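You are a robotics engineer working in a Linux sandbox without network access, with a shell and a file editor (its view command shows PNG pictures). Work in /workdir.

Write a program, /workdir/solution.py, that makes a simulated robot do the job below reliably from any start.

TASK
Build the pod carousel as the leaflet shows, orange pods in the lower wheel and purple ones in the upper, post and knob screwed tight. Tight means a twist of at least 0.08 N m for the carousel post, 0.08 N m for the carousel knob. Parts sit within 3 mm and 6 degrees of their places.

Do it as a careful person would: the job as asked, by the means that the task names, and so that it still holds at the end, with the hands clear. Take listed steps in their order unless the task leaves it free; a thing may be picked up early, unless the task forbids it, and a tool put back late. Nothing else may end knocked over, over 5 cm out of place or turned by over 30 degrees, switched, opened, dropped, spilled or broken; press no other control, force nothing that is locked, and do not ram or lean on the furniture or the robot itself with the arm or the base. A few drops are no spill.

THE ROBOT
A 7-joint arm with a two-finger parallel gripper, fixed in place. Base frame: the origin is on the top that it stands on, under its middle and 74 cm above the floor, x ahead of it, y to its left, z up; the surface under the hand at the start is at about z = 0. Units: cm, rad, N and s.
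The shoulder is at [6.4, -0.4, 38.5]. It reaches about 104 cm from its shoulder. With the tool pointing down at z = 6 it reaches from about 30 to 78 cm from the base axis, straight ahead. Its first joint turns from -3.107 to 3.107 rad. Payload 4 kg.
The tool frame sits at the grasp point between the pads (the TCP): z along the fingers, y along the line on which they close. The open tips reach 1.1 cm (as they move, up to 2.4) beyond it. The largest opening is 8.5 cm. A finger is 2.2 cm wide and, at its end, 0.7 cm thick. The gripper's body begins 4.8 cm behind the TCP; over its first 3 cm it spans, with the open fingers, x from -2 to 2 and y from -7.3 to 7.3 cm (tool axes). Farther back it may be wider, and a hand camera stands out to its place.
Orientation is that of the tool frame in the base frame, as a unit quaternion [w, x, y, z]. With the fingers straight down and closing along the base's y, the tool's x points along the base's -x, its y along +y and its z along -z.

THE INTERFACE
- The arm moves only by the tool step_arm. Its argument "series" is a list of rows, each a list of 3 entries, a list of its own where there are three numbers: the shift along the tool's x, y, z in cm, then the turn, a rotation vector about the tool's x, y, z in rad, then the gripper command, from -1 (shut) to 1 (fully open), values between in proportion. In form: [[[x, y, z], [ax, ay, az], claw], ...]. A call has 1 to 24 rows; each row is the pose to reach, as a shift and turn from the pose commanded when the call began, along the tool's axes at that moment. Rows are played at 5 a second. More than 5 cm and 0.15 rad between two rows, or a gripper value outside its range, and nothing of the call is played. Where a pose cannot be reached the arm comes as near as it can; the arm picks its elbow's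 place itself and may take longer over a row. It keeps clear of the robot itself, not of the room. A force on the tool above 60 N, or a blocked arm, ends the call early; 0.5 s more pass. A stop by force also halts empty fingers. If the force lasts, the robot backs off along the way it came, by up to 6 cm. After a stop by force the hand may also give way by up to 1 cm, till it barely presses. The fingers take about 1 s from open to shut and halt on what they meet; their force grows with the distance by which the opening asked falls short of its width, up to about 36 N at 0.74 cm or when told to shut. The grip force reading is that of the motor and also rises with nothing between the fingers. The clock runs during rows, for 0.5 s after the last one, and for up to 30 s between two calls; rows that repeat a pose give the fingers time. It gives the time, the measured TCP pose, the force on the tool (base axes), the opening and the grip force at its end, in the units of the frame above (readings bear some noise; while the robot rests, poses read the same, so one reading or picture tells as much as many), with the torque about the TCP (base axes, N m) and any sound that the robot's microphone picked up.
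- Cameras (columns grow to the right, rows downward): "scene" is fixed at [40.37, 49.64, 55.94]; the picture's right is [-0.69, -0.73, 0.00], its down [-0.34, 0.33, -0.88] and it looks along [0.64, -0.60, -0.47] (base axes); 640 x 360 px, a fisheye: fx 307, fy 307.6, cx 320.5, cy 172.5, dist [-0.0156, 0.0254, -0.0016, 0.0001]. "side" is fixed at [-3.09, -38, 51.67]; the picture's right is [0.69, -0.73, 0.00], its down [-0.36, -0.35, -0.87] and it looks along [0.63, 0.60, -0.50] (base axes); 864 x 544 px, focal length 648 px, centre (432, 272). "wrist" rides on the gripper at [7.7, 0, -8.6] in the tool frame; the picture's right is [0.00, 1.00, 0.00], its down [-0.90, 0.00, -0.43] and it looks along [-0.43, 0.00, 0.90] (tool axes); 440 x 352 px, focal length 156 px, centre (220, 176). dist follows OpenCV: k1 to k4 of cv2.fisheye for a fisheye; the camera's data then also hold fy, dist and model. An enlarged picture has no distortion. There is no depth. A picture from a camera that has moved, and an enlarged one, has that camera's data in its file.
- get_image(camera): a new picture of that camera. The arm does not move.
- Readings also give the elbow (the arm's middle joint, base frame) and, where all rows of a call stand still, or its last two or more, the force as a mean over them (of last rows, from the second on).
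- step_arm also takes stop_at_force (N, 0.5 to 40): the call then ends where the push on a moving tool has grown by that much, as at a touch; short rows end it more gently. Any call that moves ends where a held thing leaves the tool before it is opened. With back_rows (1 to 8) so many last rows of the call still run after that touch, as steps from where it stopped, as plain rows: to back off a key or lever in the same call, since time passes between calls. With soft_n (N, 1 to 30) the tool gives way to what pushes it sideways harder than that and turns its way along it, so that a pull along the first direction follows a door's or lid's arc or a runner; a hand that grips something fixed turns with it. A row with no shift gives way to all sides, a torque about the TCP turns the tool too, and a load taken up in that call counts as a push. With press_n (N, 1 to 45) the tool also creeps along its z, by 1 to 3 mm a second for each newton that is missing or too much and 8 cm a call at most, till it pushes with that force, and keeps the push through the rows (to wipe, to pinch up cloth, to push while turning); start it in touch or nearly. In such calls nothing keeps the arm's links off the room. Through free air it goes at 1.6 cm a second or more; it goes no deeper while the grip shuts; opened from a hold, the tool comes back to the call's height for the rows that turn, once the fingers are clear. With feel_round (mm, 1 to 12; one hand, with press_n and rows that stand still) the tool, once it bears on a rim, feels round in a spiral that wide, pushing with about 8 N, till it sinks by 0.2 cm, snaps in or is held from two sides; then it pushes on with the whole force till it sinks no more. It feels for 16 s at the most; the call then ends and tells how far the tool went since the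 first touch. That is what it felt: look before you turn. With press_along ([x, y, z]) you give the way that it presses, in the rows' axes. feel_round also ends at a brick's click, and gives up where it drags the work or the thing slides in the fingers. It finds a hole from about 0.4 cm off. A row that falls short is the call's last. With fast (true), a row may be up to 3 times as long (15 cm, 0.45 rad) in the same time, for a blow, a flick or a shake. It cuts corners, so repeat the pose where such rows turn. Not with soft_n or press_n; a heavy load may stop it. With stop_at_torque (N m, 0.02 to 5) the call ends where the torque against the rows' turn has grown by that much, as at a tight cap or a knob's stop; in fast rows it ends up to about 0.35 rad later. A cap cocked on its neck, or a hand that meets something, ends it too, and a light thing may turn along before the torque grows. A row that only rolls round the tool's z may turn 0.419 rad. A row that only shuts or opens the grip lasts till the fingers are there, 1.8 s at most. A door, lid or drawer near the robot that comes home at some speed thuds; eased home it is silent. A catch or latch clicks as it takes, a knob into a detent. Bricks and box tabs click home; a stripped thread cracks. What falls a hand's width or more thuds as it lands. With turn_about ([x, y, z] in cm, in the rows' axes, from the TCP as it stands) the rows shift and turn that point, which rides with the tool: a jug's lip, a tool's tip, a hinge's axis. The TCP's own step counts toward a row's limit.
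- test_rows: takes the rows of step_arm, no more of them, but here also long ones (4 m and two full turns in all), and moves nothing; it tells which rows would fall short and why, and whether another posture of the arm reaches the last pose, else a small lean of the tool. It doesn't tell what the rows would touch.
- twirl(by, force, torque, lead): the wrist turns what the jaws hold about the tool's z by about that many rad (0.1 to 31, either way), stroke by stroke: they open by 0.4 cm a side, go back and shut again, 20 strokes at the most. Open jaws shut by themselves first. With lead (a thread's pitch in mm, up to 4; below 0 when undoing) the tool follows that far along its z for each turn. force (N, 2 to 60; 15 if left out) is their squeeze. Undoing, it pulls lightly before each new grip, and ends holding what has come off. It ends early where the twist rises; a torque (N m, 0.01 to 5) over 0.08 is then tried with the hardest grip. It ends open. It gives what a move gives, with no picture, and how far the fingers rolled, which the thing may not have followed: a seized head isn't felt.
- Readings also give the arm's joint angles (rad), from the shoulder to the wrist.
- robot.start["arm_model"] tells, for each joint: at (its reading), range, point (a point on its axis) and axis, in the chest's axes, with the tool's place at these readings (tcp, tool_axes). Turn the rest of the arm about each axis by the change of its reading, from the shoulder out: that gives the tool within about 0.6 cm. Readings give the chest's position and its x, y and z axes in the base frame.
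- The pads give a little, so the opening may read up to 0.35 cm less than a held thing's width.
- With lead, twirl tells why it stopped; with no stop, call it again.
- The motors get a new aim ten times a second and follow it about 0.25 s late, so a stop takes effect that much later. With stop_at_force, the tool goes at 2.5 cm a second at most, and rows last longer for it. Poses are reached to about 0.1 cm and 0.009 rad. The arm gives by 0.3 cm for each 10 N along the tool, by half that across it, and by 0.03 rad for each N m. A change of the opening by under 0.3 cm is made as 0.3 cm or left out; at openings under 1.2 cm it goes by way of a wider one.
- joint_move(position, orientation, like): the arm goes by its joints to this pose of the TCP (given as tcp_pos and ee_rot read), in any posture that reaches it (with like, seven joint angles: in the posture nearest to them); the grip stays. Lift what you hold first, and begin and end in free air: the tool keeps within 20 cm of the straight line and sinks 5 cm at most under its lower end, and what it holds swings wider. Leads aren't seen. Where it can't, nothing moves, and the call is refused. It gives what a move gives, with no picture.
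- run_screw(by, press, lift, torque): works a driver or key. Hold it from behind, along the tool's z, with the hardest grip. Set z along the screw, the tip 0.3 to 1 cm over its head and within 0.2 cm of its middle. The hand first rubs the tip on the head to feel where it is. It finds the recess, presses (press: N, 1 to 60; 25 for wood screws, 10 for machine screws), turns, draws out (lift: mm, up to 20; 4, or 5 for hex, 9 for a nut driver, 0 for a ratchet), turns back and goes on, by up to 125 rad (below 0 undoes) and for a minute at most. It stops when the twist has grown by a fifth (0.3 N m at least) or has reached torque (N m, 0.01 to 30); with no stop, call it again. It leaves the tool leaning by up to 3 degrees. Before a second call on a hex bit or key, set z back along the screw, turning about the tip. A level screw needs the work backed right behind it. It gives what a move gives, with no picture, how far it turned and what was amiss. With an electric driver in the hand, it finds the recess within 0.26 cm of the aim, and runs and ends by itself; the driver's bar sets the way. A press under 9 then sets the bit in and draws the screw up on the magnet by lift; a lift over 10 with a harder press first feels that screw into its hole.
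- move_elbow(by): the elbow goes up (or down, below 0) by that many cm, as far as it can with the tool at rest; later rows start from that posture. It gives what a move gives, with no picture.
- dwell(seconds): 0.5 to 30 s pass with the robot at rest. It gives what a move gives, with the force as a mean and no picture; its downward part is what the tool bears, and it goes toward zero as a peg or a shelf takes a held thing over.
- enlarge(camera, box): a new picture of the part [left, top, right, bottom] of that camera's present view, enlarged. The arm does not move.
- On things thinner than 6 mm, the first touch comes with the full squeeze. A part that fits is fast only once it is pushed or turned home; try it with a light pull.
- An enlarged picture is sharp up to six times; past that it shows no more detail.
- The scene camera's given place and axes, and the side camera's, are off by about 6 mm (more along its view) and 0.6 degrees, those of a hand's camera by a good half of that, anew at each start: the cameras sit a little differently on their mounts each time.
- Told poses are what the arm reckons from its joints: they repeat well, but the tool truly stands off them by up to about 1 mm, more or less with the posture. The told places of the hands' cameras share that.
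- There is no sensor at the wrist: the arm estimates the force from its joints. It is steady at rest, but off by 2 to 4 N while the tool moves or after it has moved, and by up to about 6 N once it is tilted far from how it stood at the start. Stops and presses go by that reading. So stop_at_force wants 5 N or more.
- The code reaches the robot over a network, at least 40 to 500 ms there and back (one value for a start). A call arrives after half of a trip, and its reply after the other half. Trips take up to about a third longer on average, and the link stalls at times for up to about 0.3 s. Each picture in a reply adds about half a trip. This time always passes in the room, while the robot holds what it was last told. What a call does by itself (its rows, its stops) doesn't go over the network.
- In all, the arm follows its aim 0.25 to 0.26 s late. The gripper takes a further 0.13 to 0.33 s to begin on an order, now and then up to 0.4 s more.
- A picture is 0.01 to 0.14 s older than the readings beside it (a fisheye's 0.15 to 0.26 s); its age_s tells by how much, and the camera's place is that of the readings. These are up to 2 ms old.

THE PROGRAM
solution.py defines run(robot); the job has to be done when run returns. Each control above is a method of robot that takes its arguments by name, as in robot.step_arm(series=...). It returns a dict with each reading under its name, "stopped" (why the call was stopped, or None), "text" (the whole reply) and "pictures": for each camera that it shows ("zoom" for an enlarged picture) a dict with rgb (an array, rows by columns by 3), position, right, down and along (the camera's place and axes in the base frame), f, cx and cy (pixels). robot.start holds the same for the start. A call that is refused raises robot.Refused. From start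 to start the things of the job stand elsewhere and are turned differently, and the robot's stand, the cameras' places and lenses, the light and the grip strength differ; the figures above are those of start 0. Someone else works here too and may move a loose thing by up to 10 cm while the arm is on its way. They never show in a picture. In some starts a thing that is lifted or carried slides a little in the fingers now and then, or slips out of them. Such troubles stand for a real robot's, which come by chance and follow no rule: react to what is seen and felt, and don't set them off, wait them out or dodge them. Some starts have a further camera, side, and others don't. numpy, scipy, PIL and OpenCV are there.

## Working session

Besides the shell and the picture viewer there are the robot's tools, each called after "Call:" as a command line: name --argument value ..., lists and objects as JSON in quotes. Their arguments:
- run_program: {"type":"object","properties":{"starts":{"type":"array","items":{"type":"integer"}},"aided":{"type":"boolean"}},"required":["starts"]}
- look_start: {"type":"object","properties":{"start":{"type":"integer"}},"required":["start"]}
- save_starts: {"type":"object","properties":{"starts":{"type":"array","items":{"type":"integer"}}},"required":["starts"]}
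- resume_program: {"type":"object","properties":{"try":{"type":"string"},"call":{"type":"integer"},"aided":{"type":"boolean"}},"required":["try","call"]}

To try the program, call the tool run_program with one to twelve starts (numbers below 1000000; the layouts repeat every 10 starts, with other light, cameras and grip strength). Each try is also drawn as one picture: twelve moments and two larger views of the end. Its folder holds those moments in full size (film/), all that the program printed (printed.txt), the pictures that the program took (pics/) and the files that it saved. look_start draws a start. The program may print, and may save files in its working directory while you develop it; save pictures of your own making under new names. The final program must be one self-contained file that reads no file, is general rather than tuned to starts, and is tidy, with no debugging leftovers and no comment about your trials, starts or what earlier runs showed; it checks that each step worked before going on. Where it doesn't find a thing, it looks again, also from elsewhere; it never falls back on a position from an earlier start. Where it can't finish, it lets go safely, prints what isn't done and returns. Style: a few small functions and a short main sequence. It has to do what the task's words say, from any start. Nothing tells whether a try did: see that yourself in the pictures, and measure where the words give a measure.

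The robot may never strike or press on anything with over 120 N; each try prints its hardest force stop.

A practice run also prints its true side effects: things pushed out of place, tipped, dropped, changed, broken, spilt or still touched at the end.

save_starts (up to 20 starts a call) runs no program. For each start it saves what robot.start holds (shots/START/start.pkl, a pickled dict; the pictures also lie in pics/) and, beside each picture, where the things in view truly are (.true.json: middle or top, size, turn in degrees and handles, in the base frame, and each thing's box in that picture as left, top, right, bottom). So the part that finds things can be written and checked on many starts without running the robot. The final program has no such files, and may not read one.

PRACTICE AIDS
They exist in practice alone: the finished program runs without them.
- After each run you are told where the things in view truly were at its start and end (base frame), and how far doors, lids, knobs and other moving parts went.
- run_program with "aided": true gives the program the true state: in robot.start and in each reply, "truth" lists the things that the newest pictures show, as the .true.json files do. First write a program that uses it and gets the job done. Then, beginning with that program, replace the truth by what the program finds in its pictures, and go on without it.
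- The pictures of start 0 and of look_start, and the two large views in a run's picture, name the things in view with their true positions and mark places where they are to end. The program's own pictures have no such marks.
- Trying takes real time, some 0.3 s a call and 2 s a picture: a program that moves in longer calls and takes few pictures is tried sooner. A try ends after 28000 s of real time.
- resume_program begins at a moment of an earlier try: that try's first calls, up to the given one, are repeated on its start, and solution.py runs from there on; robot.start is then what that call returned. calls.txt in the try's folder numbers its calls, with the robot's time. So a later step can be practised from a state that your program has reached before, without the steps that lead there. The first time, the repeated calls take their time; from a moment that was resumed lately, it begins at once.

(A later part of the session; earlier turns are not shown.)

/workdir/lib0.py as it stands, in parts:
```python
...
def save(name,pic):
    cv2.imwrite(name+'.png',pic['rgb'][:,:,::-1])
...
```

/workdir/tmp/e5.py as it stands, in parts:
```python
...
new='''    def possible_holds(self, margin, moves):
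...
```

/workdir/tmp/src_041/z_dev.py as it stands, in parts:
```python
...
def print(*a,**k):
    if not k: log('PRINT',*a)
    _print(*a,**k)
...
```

Call:
run_program --starts '[240,241,242,243,244,245,246,247,248,249]'

```text
start 240: the program ran to its end; ended at 1125 s after 441 calls; force stops 0; side effects: none; picture: runs/041_start240/film.png
truly, at the start (base frame, cm): carousel foot middle [52.9, 17.2, 1.4], turned -134.0 degrees; brass bearing middle [62.6, 43.4, 0.6], turned 23.0 degrees; spacer sleeve middle [55.5, -16.4, 2.2], turned 103.0 degrees; pod wheel middle [74.3, 18.4, 1.2], turned -90.0 degrees; hazelnut coffee pod middle [86.8, 36.0, 2.2], turned 4.0 degrees; hazelnut coffee pod middle [74.7, 50.1, 2.2], turned 119.0 degrees; hazelnut coffee pod middle [67.1, 37.2, 2.2], turned -85.0 degrees; hazelnut coffee pod middle [50.5, 35.8, 2.2], turned 111.0 degrees; pod wheel middle [58.0, 2.1, 1.2], turned -90.0 degrees; espresso coffee pod middle [35.3, 1.3, 2.2], turned -113.0 degrees; espresso coffee pod middle [48.5, -12.1, 2.2], turned -151.0 degrees; espresso coffee pod middle [25.0, 25.5, 2.2], turned -85.0 degrees; espresso coffee pod middle [30.3, -9.3, 2.2], turned 129.0 degrees; carousel post middle [35.7, 19.5, 1.1], turned -82.0 degrees; carousel knob middle [61.6, 27.5, 1.5], turned -74.0 degrees
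truly, at the end (base frame, cm): carousel foot middle [52.9, 17.2, 1.4], turned -145.0 degrees; brass bearing middle [52.9, 17.1, 3.8], turned -27.0 degrees; spacer sleeve middle [53.0, 17.1, 9.0], turned 144.0 degrees; pod wheel middle [52.9, 17.1, 12.4], turned -12.0 degrees; hazelnut coffee pod middle [51.9, 11.8, 7.0], turned -1.0 degrees; hazelnut coffee pod middle [54.1, 22.5, 7.0], turned -40.0 degrees; hazelnut coffee pod middle [58.3, 16.0, 7.0], turned 1.0 degrees; hazelnut coffee pod middle [47.6, 18.3, 7.0], turned 72.0 degrees; pod wheel middle [53.0, 17.2, 5.6], turned -12.0 degrees; espresso coffee pod middle [47.5, 18.3, 13.8], turned -66.0 degrees; espresso coffee pod middle [51.8, 11.7, 13.8], turned -151.0 degrees; espresso coffee pod middle [54.1, 22.5, 13.8], turned 168.0 degrees; espresso coffee pod middle [58.3, 16.0, 13.8], turned 168.0 degrees; carousel post middle [52.9, 17.2, 8.4], turned -128.0 degrees; carousel knob middle [52.9, 17.2, 16.3], turned 100.0 degrees; carousel leaflet middle [79.6, -3.2, 13.3], turned -135.0 degrees

start 241: the program ran to its end; ended at 1254 s after 476 calls; force stops 0; side effects: none; picture: runs/041_start241/film.png
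truly, at the start (base frame, cm): carousel foot middle [51.3, 12.0, 1.4], turned -141.0 degrees; brass bearing middle [78.1, 23.1, 0.6], turned -4.0 degrees; spacer sleeve middle [26.1, -8.9, 2.2], turned -101.0 degrees; pod wheel middle [67.2, 11.3, 1.2], turned -90.0 degrees; hazelnut coffee pod middle [80.3, 44.6, 2.2], turned -35.0 degrees; hazelnut coffee pod middle [47.6, 26.4, 2.2], turned -31.0 degrees; hazelnut coffee pod middle [47.4, 42.7, 2.2], turned -48.0 degrees; hazelnut coffee pod middle [62.1, 42.2, 2.2], turned 44.0 degrees; pod wheel middle [50.9, -4.9, 1.2], turned -90.0 degrees; espresso coffee pod middle [22.8, 19.1, 2.2], turned 87.0 degrees; espresso coffee pod middle [27.1, 3.2, 2.2], turned -122.0 degrees; espresso coffee pod middle [44.5, -23.1, 2.2], turned 160.0 degrees; espresso coffee pod middle [26.2, -20.2, 2.2], turned 141.0 degrees; carousel post middle [36.3, 21.4, 1.1], turned 175.0 degrees; carousel knob middle [60.5, 29.4, 1.5], turned 136.0 degrees
truly, at the end (base frame, cm): carousel foot middle [51.3, 12.0, 1.4], turned -146.0 degrees; brass bearing middle [51.2, 12.0, 3.8], turned -76.0 degrees; spacer sleeve middle [51.2, 12.1, 9.0], turned -16.0 degrees; pod wheel middle [51.3, 12.0, 12.4], turned -125.0 degrees; hazelnut coffee pod middle [55.8, 8.9, 7.0], turned 12.0 degrees; hazelnut coffee pod middle [48.1, 7.6, 7.0], turned 99.0 degrees; hazelnut coffee pod middle [46.9, 15.1, 7.0], turned -16.0 degrees; hazelnut coffee pod middle [54.5, 16.4, 7.0], turned -7.0 degrees; pod wheel middle [51.3, 12.1, 5.6], turned -35.0 degrees; espresso coffee pod middle [55.7, 8.9, 13.8], turned -24.0 degrees; espresso coffee pod middle [54.4, 16.4, 13.8], turned -87.0 degrees; espresso coffee pod middle [48.1, 7.6, 13.8], turned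 -176.0 degrees; espresso coffee pod middle [46.9, 15.3, 13.8], turned 138.0 degrees; carousel post middle [51.3, 12.0, 8.4], turned -115.0 degrees; carousel knob middle [51.3, 12.0, 16.3], turned 104.0 degrees; carousel leaflet middle [72.5, -10.3, 13.3], turned -135.0 degrees
Trying again: the wheel left the fingers

start 242: the program ran to its end; ended at 1263 s after 491 calls; force stops 0; side effects: none; picture: runs/041_start242/film.png
truly, at the start (base frame, cm): carousel foot middle [52.8, 22.6, 1.4], turned -133.0 degrees; brass bearing middle [74.1, 46.9, 0.6], turned -169.0 degrees; spacer sleeve middle [37.9, 16.2, 2.2], turned 26.0 degrees; pod wheel middle [70.7, 21.9, 1.2], turned -90.0 degrees; hazelnut coffee pod middle [59.9, 34.5, 2.2], turned -168.0 degrees; hazelnut coffee pod middle [51.7, 39.5, 2.2], turned -140.0 degrees; hazelnut coffee pod middle [86.0, 43.8, 2.2], turned -154.0 degrees; hazelnut coffee pod middle [63.2, 50.3, 2.2], turned 164.0 degrees; pod wheel middle [53.5, 4.9, 1.2], turned -98.0 degrees; espresso coffee pod middle [30.7, 22.6, 2.2], turned 89.0 degrees; espresso coffee pod middle [52.0, -16.5, 2.2], turned -122.0 degrees; espresso coffee pod middle [36.2, 29.0, 2.2], turned 13.0 degrees; espresso coffee pod middle [26.7, 11.4, 2.2], turned 157.0 degrees; carousel post middle [34.9, -7.9, 1.1], turned -123.0 degrees; carousel knob middle [45.0, 34.1, 1.5], turned 151.0 degrees; carousel leaflet middle [76.1, 0.3, 13.3], turned -135.0 degrees
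truly, at the end (base frame, cm): carousel foot middle [52.8, 22.7, 1.4], turned -137.0 degrees; brass bearing middle [52.8, 22.6, 3.8], turned 106.0 degrees; spacer sleeve middle [52.8, 22.7, 9.0], turned 91.0 degrees; pod wheel middle [52.8, 22.7, 12.4], turned -83.0 degrees; hazelnut coffee pod middle [58.4, 23.3, 7.0], turned -98.0 degrees; hazelnut coffee pod middle [47.4, 21.9, 7.0], turned -154.0 degrees; hazelnut coffee pod middle [53.6, 17.2, 7.0], turned -60.0 degrees; hazelnut coffee pod middle [52.2, 28.1, 7.0], turned 24.0 degrees; pod wheel middle [52.8, 22.6, 5.6], turned -83.0 degrees; espresso coffee pod middle [52.2, 28.0, 13.8], turned 131.0 degrees; espresso coffee pod middle [53.6, 17.2, 13.8], turned -94.0 degrees; espresso coffee pod middle [47.5, 22.0, 13.8], turned 24.0 degrees; espresso coffee pod middle [58.3, 23.4, 13.8], turned 77.0 degrees; carousel post middle [52.8, 22.7, 8.4], turned -71.0 degrees; carousel knob middle [52.8, 22.7, 16.3], turned 76.0 degrees; carousel leaflet middle [76.1, 0.3, 13.3], turned -135.0 degrees
Trying again: the fingers missed the purple pod

start 243: the program ran to its end; ended at 1202 s after 440 calls; force stops 0; side effects: none; picture: runs/041_start243/film.png
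truly, at the start (base frame, cm): carousel foot middle [52.0, 20.8, 1.4], turned -132.0 degrees; brass bearing middle [49.7, 49.3, 0.6], turned -158.0 degrees; spacer sleeve middle [33.5, -10.2, 2.2], turned -44.0 degrees; pod wheel middle [67.2, 18.4, 1.2], turned -90.0 degrees; hazelnut coffee pod middle [90.3, 27.7, 2.2], turned 166.0 degrees; hazelnut coffee pod middle [80.9, 35.0, 2.2], turned -22.0 degrees; hazelnut coffee pod middle [38.6, 29.1, 2.2], turned 80.0 degrees; hazelnut coffee pod middle [72.9, 37.4, 2.2], turned 139.0 degrees; pod wheel middle [44.5, -1.1, 1.2], turned 39.0 degrees; espresso coffee pod middle [29.7, 24.6, 2.2], turned -115.0 degrees; espresso coffee pod middle [24.8, 15.0, 2.2], turned -45.0 degrees; espresso coffee pod middle [25.3, 2.4, 2.2], turned -27.0 degrees; espresso coffee pod middle [35.6, -17.7, 2.2], turned 88.0 degrees; carousel post middle [38.7, 13.2, 1.1], turned -21.0 degrees; carousel knob middle [61.1, 43.9, 1.5], turned -29.0 degrees; carousel leaflet middle [73.4, -4.3, 13.3], turned -135.0 degrees
truly, at the end (base frame, cm): carousel foot middle [52.1, 20.8, 1.4], turned -139.0 degrees; brass bearing middle [52.1, 20.8, 3.8], turned -87.0 degrees; spacer sleeve middle [52.1, 20.8, 9.0], turned 10.0 degrees; pod wheel middle [52.1, 20.9, 12.4], turned -147.0 degrees; hazelnut coffee pod middle [56.8, 23.8, 7.0], turned 60.0 degrees; hazelnut coffee pod middle [49.2, 25.4, 7.0], turned -95.0 degrees; hazelnut coffee pod middle [47.5, 17.8, 7.0], turned 44.0 degrees; hazelnut coffee pod middle [55.1, 16.1, 7.0], turned -116.0 degrees; pod wheel middle [52.1, 20.8, 5.6], turned 33.0 degrees; espresso coffee pod middle [56.7, 23.9, 13.8], turned 113.0 degrees; espresso coffee pod middle [49.2, 25.4, 13.8],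 turned 15.0 degrees; espresso coffee pod middle [55.2, 16.2, 13.8], turned 74.0 degrees; espresso coffee pod middle [47.5, 17.9, 13.8], turned 60.0 degrees; carousel post middle [52.1, 20.8, 8.4], turned -76.0 degrees; carousel knob middle [52.1, 20.8, 16.3], turned 97.0 degrees; carousel leaflet middle [73.4, -4.3, 13.3], turned -135.0 degrees
Trying again: the purple pod left the fingers

start 244: the program ran to its end; ended at 1223 s after 510 calls; force stops 0; side effects: none; picture: runs/041_start244/film.png
truly, at the start (base frame, cm): carousel foot middle [39.7, -3.9, 1.4], turned -42.0 degrees; brass bearing middle [12.6, 30.9, 0.6], turned 110.0 degrees; spacer sleeve middle [70.3, -21.2, 2.2], turned -7.0 degrees; pod wheel middle [41.7, 14.1, 1.2], turned 0.0 degrees; hazelnut coffee pod middle [21.6, 0.7, 2.2], turned 99.0 degrees; hazelnut coffee pod middle [15.9, 16.4, 2.2], turned -19.0 degrees; hazelnut coffee pod middle [32.4, 31.2, 2.2], turned 163.0 degrees; hazelnut coffee pod middle [22.3, 24.5, 2.2], turned 41.0 degrees; pod wheel middle [58.0, -2.1, 1.2], turned 0.0 degrees; espresso coffee pod middle [65.1, -38.3, 2.2], turned -39.0 degrees; espresso coffee pod middle [44.4, -16.6, 2.2], turned -157.0 degrees; espresso coffee pod middle [46.2, -28.9, 2.2], turned 22.0 degrees; espresso coffee pod middle [36.2, -22.1, 2.2], turned 82.0 degrees; carousel post middle [24.5, -14.0, 1.1], turned -59.0 degrees; carousel knob middle [28.4, 4.6, 1.5], turned -121.0 degrees; carousel leaflet middle [63.9, 20.0, 13.3], turned -44.0 degrees
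truly, at the end (base frame, cm): carousel foot middle [39.8, -3.8, 1.4], turned -49.0 degrees; brass bearing middle [39.8, -3.9, 3.8], turned 150.0 degrees; spacer sleeve middle [39.8, -3.8, 9.0], turned 31.0 degrees; pod wheel middle [39.8, -3.8, 12.4], turned 24.0 degrees; hazelnut coffee pod middle [37.6, 1.2, 7.0], turned -113.0 degrees; hazelnut coffee pod middle [34.7, -6.1, 7.0], turned -123.0 degrees; hazelnut coffee pod middle [44.8, -1.5, 7.0], turned 129.0 degrees; hazelnut coffee pod middle [42.0, -8.8, 7.0], turned -78.0 degrees; pod wheel middle [39.8, -3.8, 5.6], turned 24.0 degrees; espresso coffee pod middle [44.8, -1.6, 13.8], turned 34.0 degrees; espresso coffee pod middle [34.7, -5.9, 13.8], turned -141.0 degrees; espresso coffee pod middle [42.1, -8.8, 13.8], turned 46.0 degrees; espresso coffee pod middle [37.7, 1.3, 13.8], turned 114.0 degrees; carousel post middle [39.8, -3.8, 8.4], turned -109.0 degrees; carousel knob middle [39.8, -3.8, 16.3], turned 58.0 degrees; carousel leaflet middle [63.9, 20.0, 13.3], turned -44.0 degrees
Trying again: the wheel left the fingers
Trying again: the knob left the fingers

start 245: the program ran to its end; ended at 1338 s after 492 calls; force stops 0; side effects: none; picture: runs/041_start245/film.png
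truly, at the start (base frame, cm): carousel foot middle [16.2, -51.3, 1.4], turned 127.0 degrees; brass bearing middle [38.3, -78.0, 0.6], turned -26.0 degrees; spacer sleeve middle [-14.7, -36.1, 2.2], turned -77.0 degrees; pod wheel middle [11.3, -67.2, 1.2], turned -180.0 degrees; hazelnut coffee pod middle [33.7, -54.1, 2.2], turned 84.0 degrees; hazelnut coffee pod middle [25.2, -40.9, 2.2], turned -30.0 degrees; hazelnut coffee pod middle [42.0, -57.8, 2.2], turned -74.0 degrees; hazelnut coffee pod middle [46.7, -71.6, 2.2], turned -96.0 degrees; pod wheel middle [-3.5, -49.3, 1.2], turned 176.0 degrees; espresso coffee pod middle [12.1, -23.7, 2.2], turned -111.0 degrees; espresso coffee pod middle [-22.1, -43.4, 2.2], turned -97.0 degrees; espresso coffee pod middle [-11.2, -30.3, 2.2], turned 145.0 degrees; espresso coffee pod middle [7.1, -34.7, 2.2], turned 30.0 degrees; carousel post middle [-6.6, -22.1, 1.1], turned 108.0 degrees; carousel knob middle [28.4, -83.2, 1.5], turned 97.0 degrees
truly, at the end (base frame, cm): carousel foot middle [16.3, -51.3, 1.4], turned 123.0 degrees; brass bearing middle [16.3, -51.2, 3.8], turned -136.0 degrees; spacer sleeve middle [16.2, -51.3, 9.0], turned -37.0 degrees; pod wheel middle [16.3, -51.2, 12.4], turned -158.0 degrees; hazelnut coffee pod middle [21.3, -49.2, 7.0], turned 81.0 degrees; hazelnut coffee pod middle [14.2, -46.2, 7.0], turned -22.0 degrees; hazelnut coffee pod middle [11.2, -53.4, 7.0], turned -69.0 degrees; hazelnut coffee pod middle [18.3, -56.4, 7.0], turned 122.0 degrees; pod wheel middle [16.2, -51.3, 5.6], turned -158.0 degrees; espresso coffee pod middle [18.4, -56.3, 13.8], turned 174.0 degrees; espresso coffee pod middle [11.3, -53.3, 13.8], turned -66.0 degrees; espresso coffee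 pod middle [21.4, -49.2, 13.8], turned 93.0 degrees; espresso coffee pod middle [14.4, -46.1, 13.8], turned -7.0 degrees; carousel post middle [16.3, -51.3, 8.4], turned -158.0 degrees; carousel knob middle [16.3, -51.3, 16.3], turned 3.0 degrees; carousel leaflet middle [-10.3, -73.5, 13.3], turned 135.0 degrees
Trying again: the purple pod left the fingers

start 246: the program ran to its end; ended at 1177 s after 456 calls; force stops 0; side effects: none; picture: runs/041_start246/film.png
truly, at the start (base frame, cm): carousel foot middle [52.3, 11.2, 1.4], turned -129.0 degrees; brass bearing middle [89.4, 12.0, 0.6], turned 97.0 degrees; spacer sleeve middle [30.4, 11.5, 2.2], turned 61.0 degrees; pod wheel middle [67.2, 11.3, 1.2], turned -90.0 degrees; hazelnut coffee pod middle [48.6, 45.6, 2.2], turned 2.0 degrees; hazelnut coffee pod middle [86.5, 30.8, 2.2], turned 171.0 degrees; hazelnut coffee pod middle [56.9, 25.9, 2.2], turned -92.0 degrees; hazelnut coffee pod middle [63.0, 47.8, 2.2], turned 79.0 degrees; pod wheel middle [50.9, -5.0, 1.2], turned -90.0 degrees; espresso coffee pod middle [34.1, 17.7, 2.2], turned -88.0 degrees; espresso coffee pod middle [27.4, -17.1, 2.2], turned -117.0 degrees; espresso coffee pod middle [38.5, -19.9, 2.2], turned -148.0 degrees; espresso coffee pod middle [34.8, -11.8, 2.2], turned 160.0 degrees; carousel post middle [31.9, -1.0, 1.1], turned 57.0 degrees; carousel knob middle [43.0, 27.8, 1.5], turned 22.0 degrees; carousel leaflet middle [73.6, -9.6, 13.3], turned -136.0 degrees
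truly, at the end (base frame, cm): carousel foot middle [52.3, 11.2, 1.4], turned -142.0 degrees; brass bearing middle [52.3, 11.2, 3.8], turned 33.0 degrees; spacer sleeve middle [52.4, 11.1, 9.0], turned 108.0 degrees; pod wheel middle [52.4, 11.1, 12.4], turned -146.0 degrees; hazelnut coffee pod middle [56.9, 14.1, 7.0], turned -133.0 degrees; hazelnut coffee pod middle [55.3, 6.7, 7.0], turned -139.0 degrees; hazelnut coffee pod middle [47.8, 8.1, 7.0], turned 53.0 degrees; hazelnut coffee pod middle [49.3, 15.7, 7.0], turned 138.0 degrees; pod wheel middle [52.4, 11.1, 5.6], turned -56.0 degrees; espresso coffee pod middle [49.3, 15.7, 13.8], turned -62.0 degrees; espresso coffee pod middle [56.8, 14.2, 13.8], turned -3.0 degrees; espresso coffee pod middle [47.9, 8.1, 13.8], turned -153.0 degrees; espresso coffee pod middle [55.4, 6.7, 13.8], turned 155.0 degrees; carousel post middle [52.3, 11.2, 8.4], turned -149.0 degrees; carousel knob middle [52.3, 11.2, 16.3], turned -97.0 degrees; carousel leaflet middle [73.7, -10.4, 13.3], turned -137.0 degrees

start 247: the program ran to its end; ended at 1216 s after 419 calls; force stops 0; side effects: none; picture: runs/041_start247/film.png
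truly, at the start (base frame, cm): carousel foot middle [52.5, 10.4, 1.4], turned -157.0 degrees; brass bearing middle [77.0, 40.5, 0.6], turned 153.0 degrees; spacer sleeve middle [42.4, -19.6, 2.2], turned -13.0 degrees; pod wheel middle [67.2, 11.3, 1.2], turned -90.0 degrees; hazelnut coffee pod middle [72.8, 29.1, 2.2], turned 165.0 degrees; hazelnut coffee pod middle [57.7, 27.5, 2.2], turned 112.0 degrees; hazelnut coffee pod middle [85.0, 16.4, 2.2], turned -154.0 degrees; hazelnut coffee pod middle [61.4, 46.1, 2.2], turned -7.0 degrees; pod wheel middle [50.9, -5.0, 1.2], turned -90.0 degrees; espresso coffee pod middle [28.9, -4.2, 2.2], turned -32.0 degrees; espresso coffee pod middle [16.4, 6.9, 2.2], turned 114.0 degrees; espresso coffee pod middle [37.6, 20.2, 2.2], turned 124.0 degrees; espresso coffee pod middle [34.9, -16.0, 2.2], turned -156.0 degrees; carousel post middle [45.3, 39.4, 1.1], turned -60.0 degrees; carousel knob middle [46.2, 22.8, 1.5], turned -170.0 degrees
truly, at the end (base frame, cm): carousel foot middle [52.5, 10.5, 1.4], turned -165.0 degrees; brass bearing middle [52.5, 10.5, 3.8], turned 60.0 degrees; spacer sleeve middle [52.6, 10.5, 9.0], turned 15.0 degrees; pod wheel middle [52.5, 10.5, 12.4], turned -143.0 degrees; hazelnut coffee pod middle [49.2, 14.9, 7.0], turned 106.0 degrees; hazelnut coffee pod middle [48.1, 7.1, 7.0], turned 42.0 degrees; hazelnut coffee pod middle [56.9, 13.8, 7.0], turned 92.0 degrees; hazelnut coffee pod middle [55.9, 6.2, 7.0], turned -119.0 degrees; pod wheel middle [52.5, 10.5, 5.6], turned -53.0 degrees; espresso coffee pod middle [55.8, 6.1, 13.8], turned -85.0 degrees; espresso coffee pod middle [57.0, 13.8, 13.8], turned 1.0 degrees; espresso coffee pod middle [49.1, 14.8, 13.8],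 turned 130.0 degrees; espresso coffee pod middle [48.2, 7.2, 13.8], turned -159.0 degrees; carousel post middle [52.5, 10.5, 8.4], turned -116.0 degrees; carousel knob middle [52.5, 10.5, 16.3], turned -90.0 degrees; carousel leaflet middle [72.3, -12.1, 13.3], turned -134.0 degrees

start 248: the program ran to its end; ended at 1272 s after 466 calls; force stops 0; side effects: none; picture: runs/041_start248/film.png
truly, at the start (base frame, cm): carousel foot middle [48.3, 18.2, 1.4], turned -127.0 degrees; brass bearing middle [62.8, 41.7, 0.6], turned -133.0 degrees; spacer sleeve middle [19.9, 10.9, 2.2], turned -113.0 degrees; pod wheel middle [69.0, 22.5, 1.2], turned -76.0 degrees; hazelnut coffee pod middle [34.3, 16.4, 2.2], turned 136.0 degrees; hazelnut coffee pod middle [90.1, 28.2, 2.2], turned 120.0 degrees; hazelnut coffee pod middle [70.0, 34.1, 2.2], turned -137.0 degrees; hazelnut coffee pod middle [80.9, 32.5, 2.2], turned -121.0 degrees; pod wheel middle [50.9, 2.1, 1.2], turned -90.0 degrees; espresso coffee pod middle [23.8, 24.3, 2.2], turned -145.0 degrees; espresso coffee pod middle [34.1, -8.9, 2.2], turned 152.0 degrees; espresso coffee pod middle [41.0, 33.8, 2.2], turned -160.0 degrees; espresso coffee pod middle [31.0, -1.7, 2.2], turned 40.0 degrees; carousel post middle [28.0, 6.9, 1.1], turned -174.0 degrees; carousel knob middle [54.7, 31.4, 1.5], turned -65.0 degrees
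truly, at the end (base frame, cm): carousel foot middle [48.3, 18.2, 1.4], turned -132.0 degrees; brass bearing middle [48.4, 18.2, 3.8], turned 168.0 degrees; spacer sleeve middle [48.4, 18.1, 9.0], turned -91.0 degrees; pod wheel middle [48.4, 18.2, 12.4], turned -158.0 degrees; hazelnut coffee pod middle [43.3, 16.2, 7.0], turned 142.0 degrees; hazelnut coffee pod middle [50.4, 13.1, 7.0], turned -173.0 degrees; hazelnut coffee pod middle [46.4, 23.4, 7.0], turned 139.0 degrees; hazelnut coffee pod middle [53.5, 20.2, 7.0], turned 149.0 degrees; pod wheel middle [48.4, 18.2, 5.6], turned -68.0 degrees; espresso coffee pod middle [50.4, 13.0, 13.8], turned -97.0 degrees; espresso coffee pod middle [43.3, 16.1, 13.8], turned 119.0 degrees; espresso coffee pod middle [46.4, 23.3, 13.8], turned 173.0 degrees; espresso coffee pod middle [53.6, 20.1, 13.8], turned 28.0 degrees; carousel post middle [48.3, 18.2, 8.4], turned 110.0 degrees; carousel knob middle [48.3, 18.2, 16.3], turned -81.0 degrees; carousel leaflet middle [71.2, -5.8, 13.3], turned -134.0 degrees

start 249: the program ran to its end; ended at 1362 s after 504 calls; force stops 0; side effects: none; picture: runs/041_start249/film.png
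truly, at the start (base frame, cm): carousel foot middle [42.4, -6.9, 1.4], turned -33.0 degrees; brass bearing middle [17.1, 21.8, 0.6], turned 60.0 degrees; spacer sleeve middle [50.0, -16.3, 2.2], turned 163.0 degrees; pod wheel middle [37.4, 15.5, 1.2], turned -61.0 degrees; hazelnut coffee pod middle [34.5, -17.9, 2.2], turned -160.0 degrees; hazelnut coffee pod middle [17.0, 1.3, 2.2], turned 128.0 degrees; hazelnut coffee pod middle [29.5, 34.9, 2.2], turned -40.0 degrees; hazelnut coffee pod middle [20.7, 9.3, 2.2], turned -129.0 degrees; pod wheel middle [62.2, -8.1, 1.2], turned 24.0 degrees; espresso coffee pod middle [51.9, -33.2, 2.2], turned -37.0 degrees; espresso coffee pod middle [45.0, -27.4, 2.2], turned 48.0 degrees; espresso coffee pod middle [64.8, -36.4, 2.2], turned -61.0 degrees; espresso coffee pod middle [79.3, -3.0, 2.2], turned 179.0 degrees; carousel post middle [24.6, -0.2, 1.1], turned 138.0 degrees; carousel knob middle [27.2, -9.9, 1.5], turned -44.0 degrees; carousel leaflet middle [64.6, 20.2, 13.3], turned -45.0 degrees
truly, at the end (base frame, cm): carousel foot middle [42.4, -6.8, 1.4], turned -54.0 degrees; brass bearing middle [42.4, -6.9, 3.8], turned 71.0 degrees; spacer sleeve middle [42.4, -6.8, 9.0], turned 162.0 degrees; pod wheel middle [42.4, -6.8, 12.4], turned -44.0 degrees; hazelnut coffee pod middle [38.7, -10.8, 7.0], turned 163.0 degrees; hazelnut coffee pod middle [38.6, -3.1, 7.0], turned -169.0 degrees; hazelnut coffee pod middle [46.1, -2.8, 7.0], turned -34.0 degrees; hazelnut coffee pod middle [46.3, -10.5, 7.0], turned 133.0 degrees; pod wheel middle [42.4, -6.8, 5.6], turned -134.0 degrees; espresso coffee pod middle [38.6, -10.8, 13.8], turned -58.0 degrees; espresso coffee pod middle [38.5, -2.9, 13.8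], turned 97.0 degrees; espresso coffee pod middle [46.3, -2.9, 13.8], turned -54.0 degrees; espresso coffee pod middle [46.5, -10.7, 13.8], turned -180.0 degrees; carousel post middle [42.4, -6.8, 8.4], turned 69.0 degrees; carousel knob middle [42.4, -6.8, 16.3], turned 169.0 degrees; carousel leaflet middle [64.6, 20.2, 13.3], turned -45.0 degrees
Trying again: the fingers missed the orange pod
```

```bash
cd /workdir; cmp solution.py tmp/final_041.py && cmp solution.py runs/041_start249/solution.py && echo "solution.py is the file that ran"
cat > tmp/t91.py <<'EOF'
import numpy as np
# foot, [bearing, sleeve, post, knob], (lower wheel xy, yaw), (upper wheel xy, yaw), orange, purple
E={240:((52.9,17.2),[(52.9,17.1),(53.0,17.1),(52.9,17.2),(52.9,17.2)],((53.0,17.2),-12),((52.9,17.1),-12),[(51.9,11.8),(54.1,22.5),(58.3,16.0),(47.6,18.3)],[(47.5,18.3),(51.8,11.7),(54.1,22.5),(58.3,16.0)]),
241:((51.3,12.0),[(51.2,12.0),(51.2,12.1),(51.3,12.0),(51.3,12.0)],((51.3,12.1),-35),((51.3,12.0),-125),[(55.8,8.9),(48.1,7.6),(46.9,15.1),(54.5,16.4)],[(55.7,8.9),(54.4,16.4),(48.1,7.6),(46.9,15.3)]),
242:((52.8,22.7),[(52.8,22.6),(52.8,22.7),(52.8,22.7),(52.8,22.7)],((52.8,22.6),-83),((52.8,22.7),-83),[(58.4,23.3),(47.4,21.9),(53.6,17.2),(52.2,28.1)],[(52.2,28.0),(53.6,17.2),(47.5,22.0),(58.3,23.4)]),
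243:((52.1,20.8),[(52.1,20.8)]*4,((52.1,20.8),33),((52.1,20.9),-147),[(56.8,23.8),(49.2,25.4),(47.5,17.8),(55.1,16.1)],[(56.7,23.9),(49.2,25.4),(55.2,16.2),(47.5,17.9)]),
244:((39.8,-3.8),[(39.8,-3.9),(39.8,-3.8),(39.8,-3.8),(39.8,-3.8)],((39.8,-3.8),24),((39.8,-3.8),24),[(37.6,1.2),(34.7,-6.1),(44.8,-1.5),(42.0,-8.8)],[(44.8,-1.6),(34.7,-5.9),(42.1,-8.8),(37.7,1.3)]),
245:((16.3,-51.3),[(16.3,-51.2),(16.2,-51.3),(16.3,-51.3),(16.3,-51.3)],((16.2,-51.3),-158),((16.3,-51.2),-158),[(21.3,-49.2),(14.2,-46.2),(11.2,-53.4),(18.3,-56.4)],[(18.4,-56.3),(11.3,-53.3),(21.4,-49.2),(14.4,-46.1)]),
246:((52.3,11.2),[(52.3,11.2),(52.4,11.1),(52.3,11.2),(52.3,11.2)],((52.4,11.1),-56),((52.4,11.1),-146),[(56.9,14.1),(55.3,6.7),(47.8,8.1),(49.3,15.7)],[(49.3,15.7),(56.8,14.2),(47.9,8.1),(55.4,6.7)]),
247:((52.5,10.5),[(52.5,10.5),(52.6,10.5),(52.5,10.5),(52.5,10.5)],((52.5,10.5),-53),((52.5,10.5),-143),[(49.2,14.9),(48.1,7.1),(56.9,13.8),(55.9,6.2)],[(55.8,6.1),(57.0,13.8),(49.1,14.8),(48.2,7.2)]),
248:((48.3,18.2),[(48.4,18.2),(48.4,18.1),(48.3,18.2),(48.3,18.2)],((48.4,18.2),-68),((48.4,18.2),-158),[(43.3,16.2),(50.4,13.1),(46.4,23.4),(53.5,20.2)],[(50.4,13.0),(43.3,16.1),(46.4,23.3),(53.6,20.1)]),
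249:((42.4,-6.8),[(42.4,-6.9),(42.4,-6.8),(42.4,-6.8),(42.4,-6.8)],((42.4,-6.8),-134),((42.4,-6.8),-44),[(38.7,-10.8),(38.6,-3.1),(46.1,-2.8),(46.3,-10.5)],[(38.6,-10.8),(38.5,-2.9),(46.3,-2.9),(46.5,-10.7)])}
n=np.linalg.norm
for s,(f,ax,lo,hi,o,p) in E.items():
    off=max(n(np.subtract(a,f)) for a in ax+[lo[0],hi[0]])
    def cups(w): a=np.radians(w[1]+np.arange(4)*90); return np.array(f)+5.5*np.c_[np.cos(a),np.sin(a)]
    pod=max(n(cups(w)-q,axis=1).min() for w,qs in((lo,o),(hi,p)) for q in qs)
    print(s,'axis parts %.1f mm, pods %.1f mm, wheels apart %d deg'%(10*off,10*pod,abs((lo[1]-hi[1]+45)%90-45)))
EOF
python tmp/t91.py; ls runs/041_start246/film | tail -4
python - <<'EOF'
import glob
from PIL import Image, ImageDraw
ims=[]
for s in range(240,250):
    f=sorted(glob.glob(f'/workdir/runs/041_start{s}/pics/*.png'),key=lambda p:int(p.split('/')[-1].split('_')[0]))[-1]
    im=Image.open(f).convert('RGB').resize((380,304)); ImageDraw.Draw(im).text((4,4),str(s),fill='yellow'); ims.append(im)
M=Image.new('RGB',(1900,608))
for k,im in enumerate(ims): M.paste(im,(k%5*380,k//5*304))
M.save('/workdir/tmp/ends_041.png')
EOF
```

```text
solution.py is the file that ran
240 axis parts 1.4 mm, pods 1.4 mm, wheels apart 0 deg
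241 axis parts 1.4 mm, pods 1.8 mm, wheels apart 0 deg
242 axis parts 1.0 mm, pods 1.7 mm, wheels apart 0 deg
243 axis parts 1.0 mm, pods 1.1 mm, wheels apart 0 deg
244 axis parts 1.0 mm, pods 1.6 mm, wheels apart 0 deg
245 axis parts 1.0 mm, pods 1.9 mm, wheels apart 0 deg
246 axis parts 1.4 mm, pods 1.8 mm, wheels apart 0 deg
247 axis parts 1.0 mm, pods 1.3 mm, wheels apart 0 deg
248 axis parts 1.4 mm, pods 2.6 mm, wheels apart 0 deg
249 axis parts 1.0 mm, pods 2.0 mm, wheels apart 0 deg
08_589s.png
09_767s.png
10_948s.png
11_1177s.png
```

View /workdir/tmp/ends_041.png

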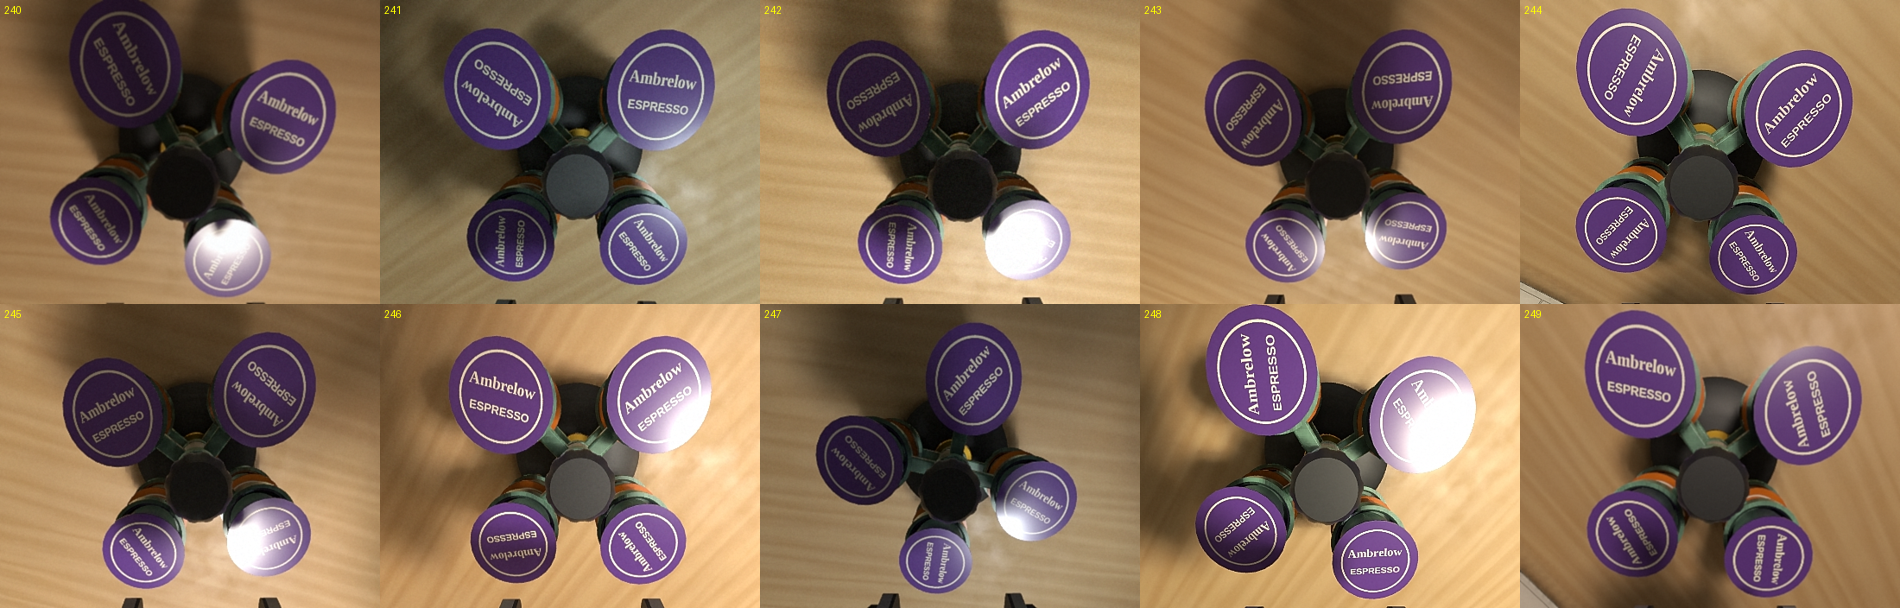

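View /workdir/runs/041_start249/film.png

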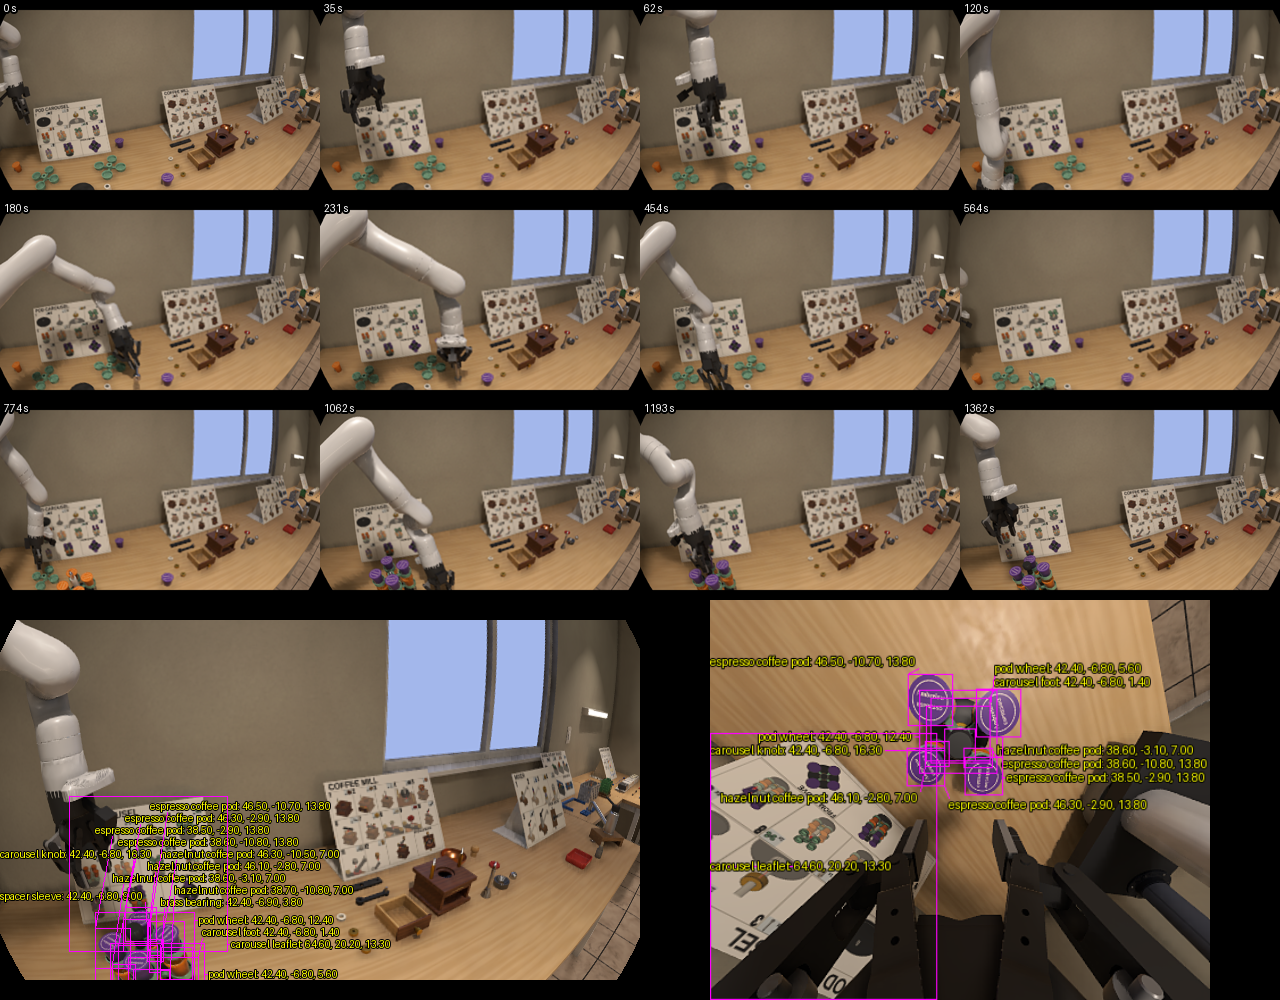

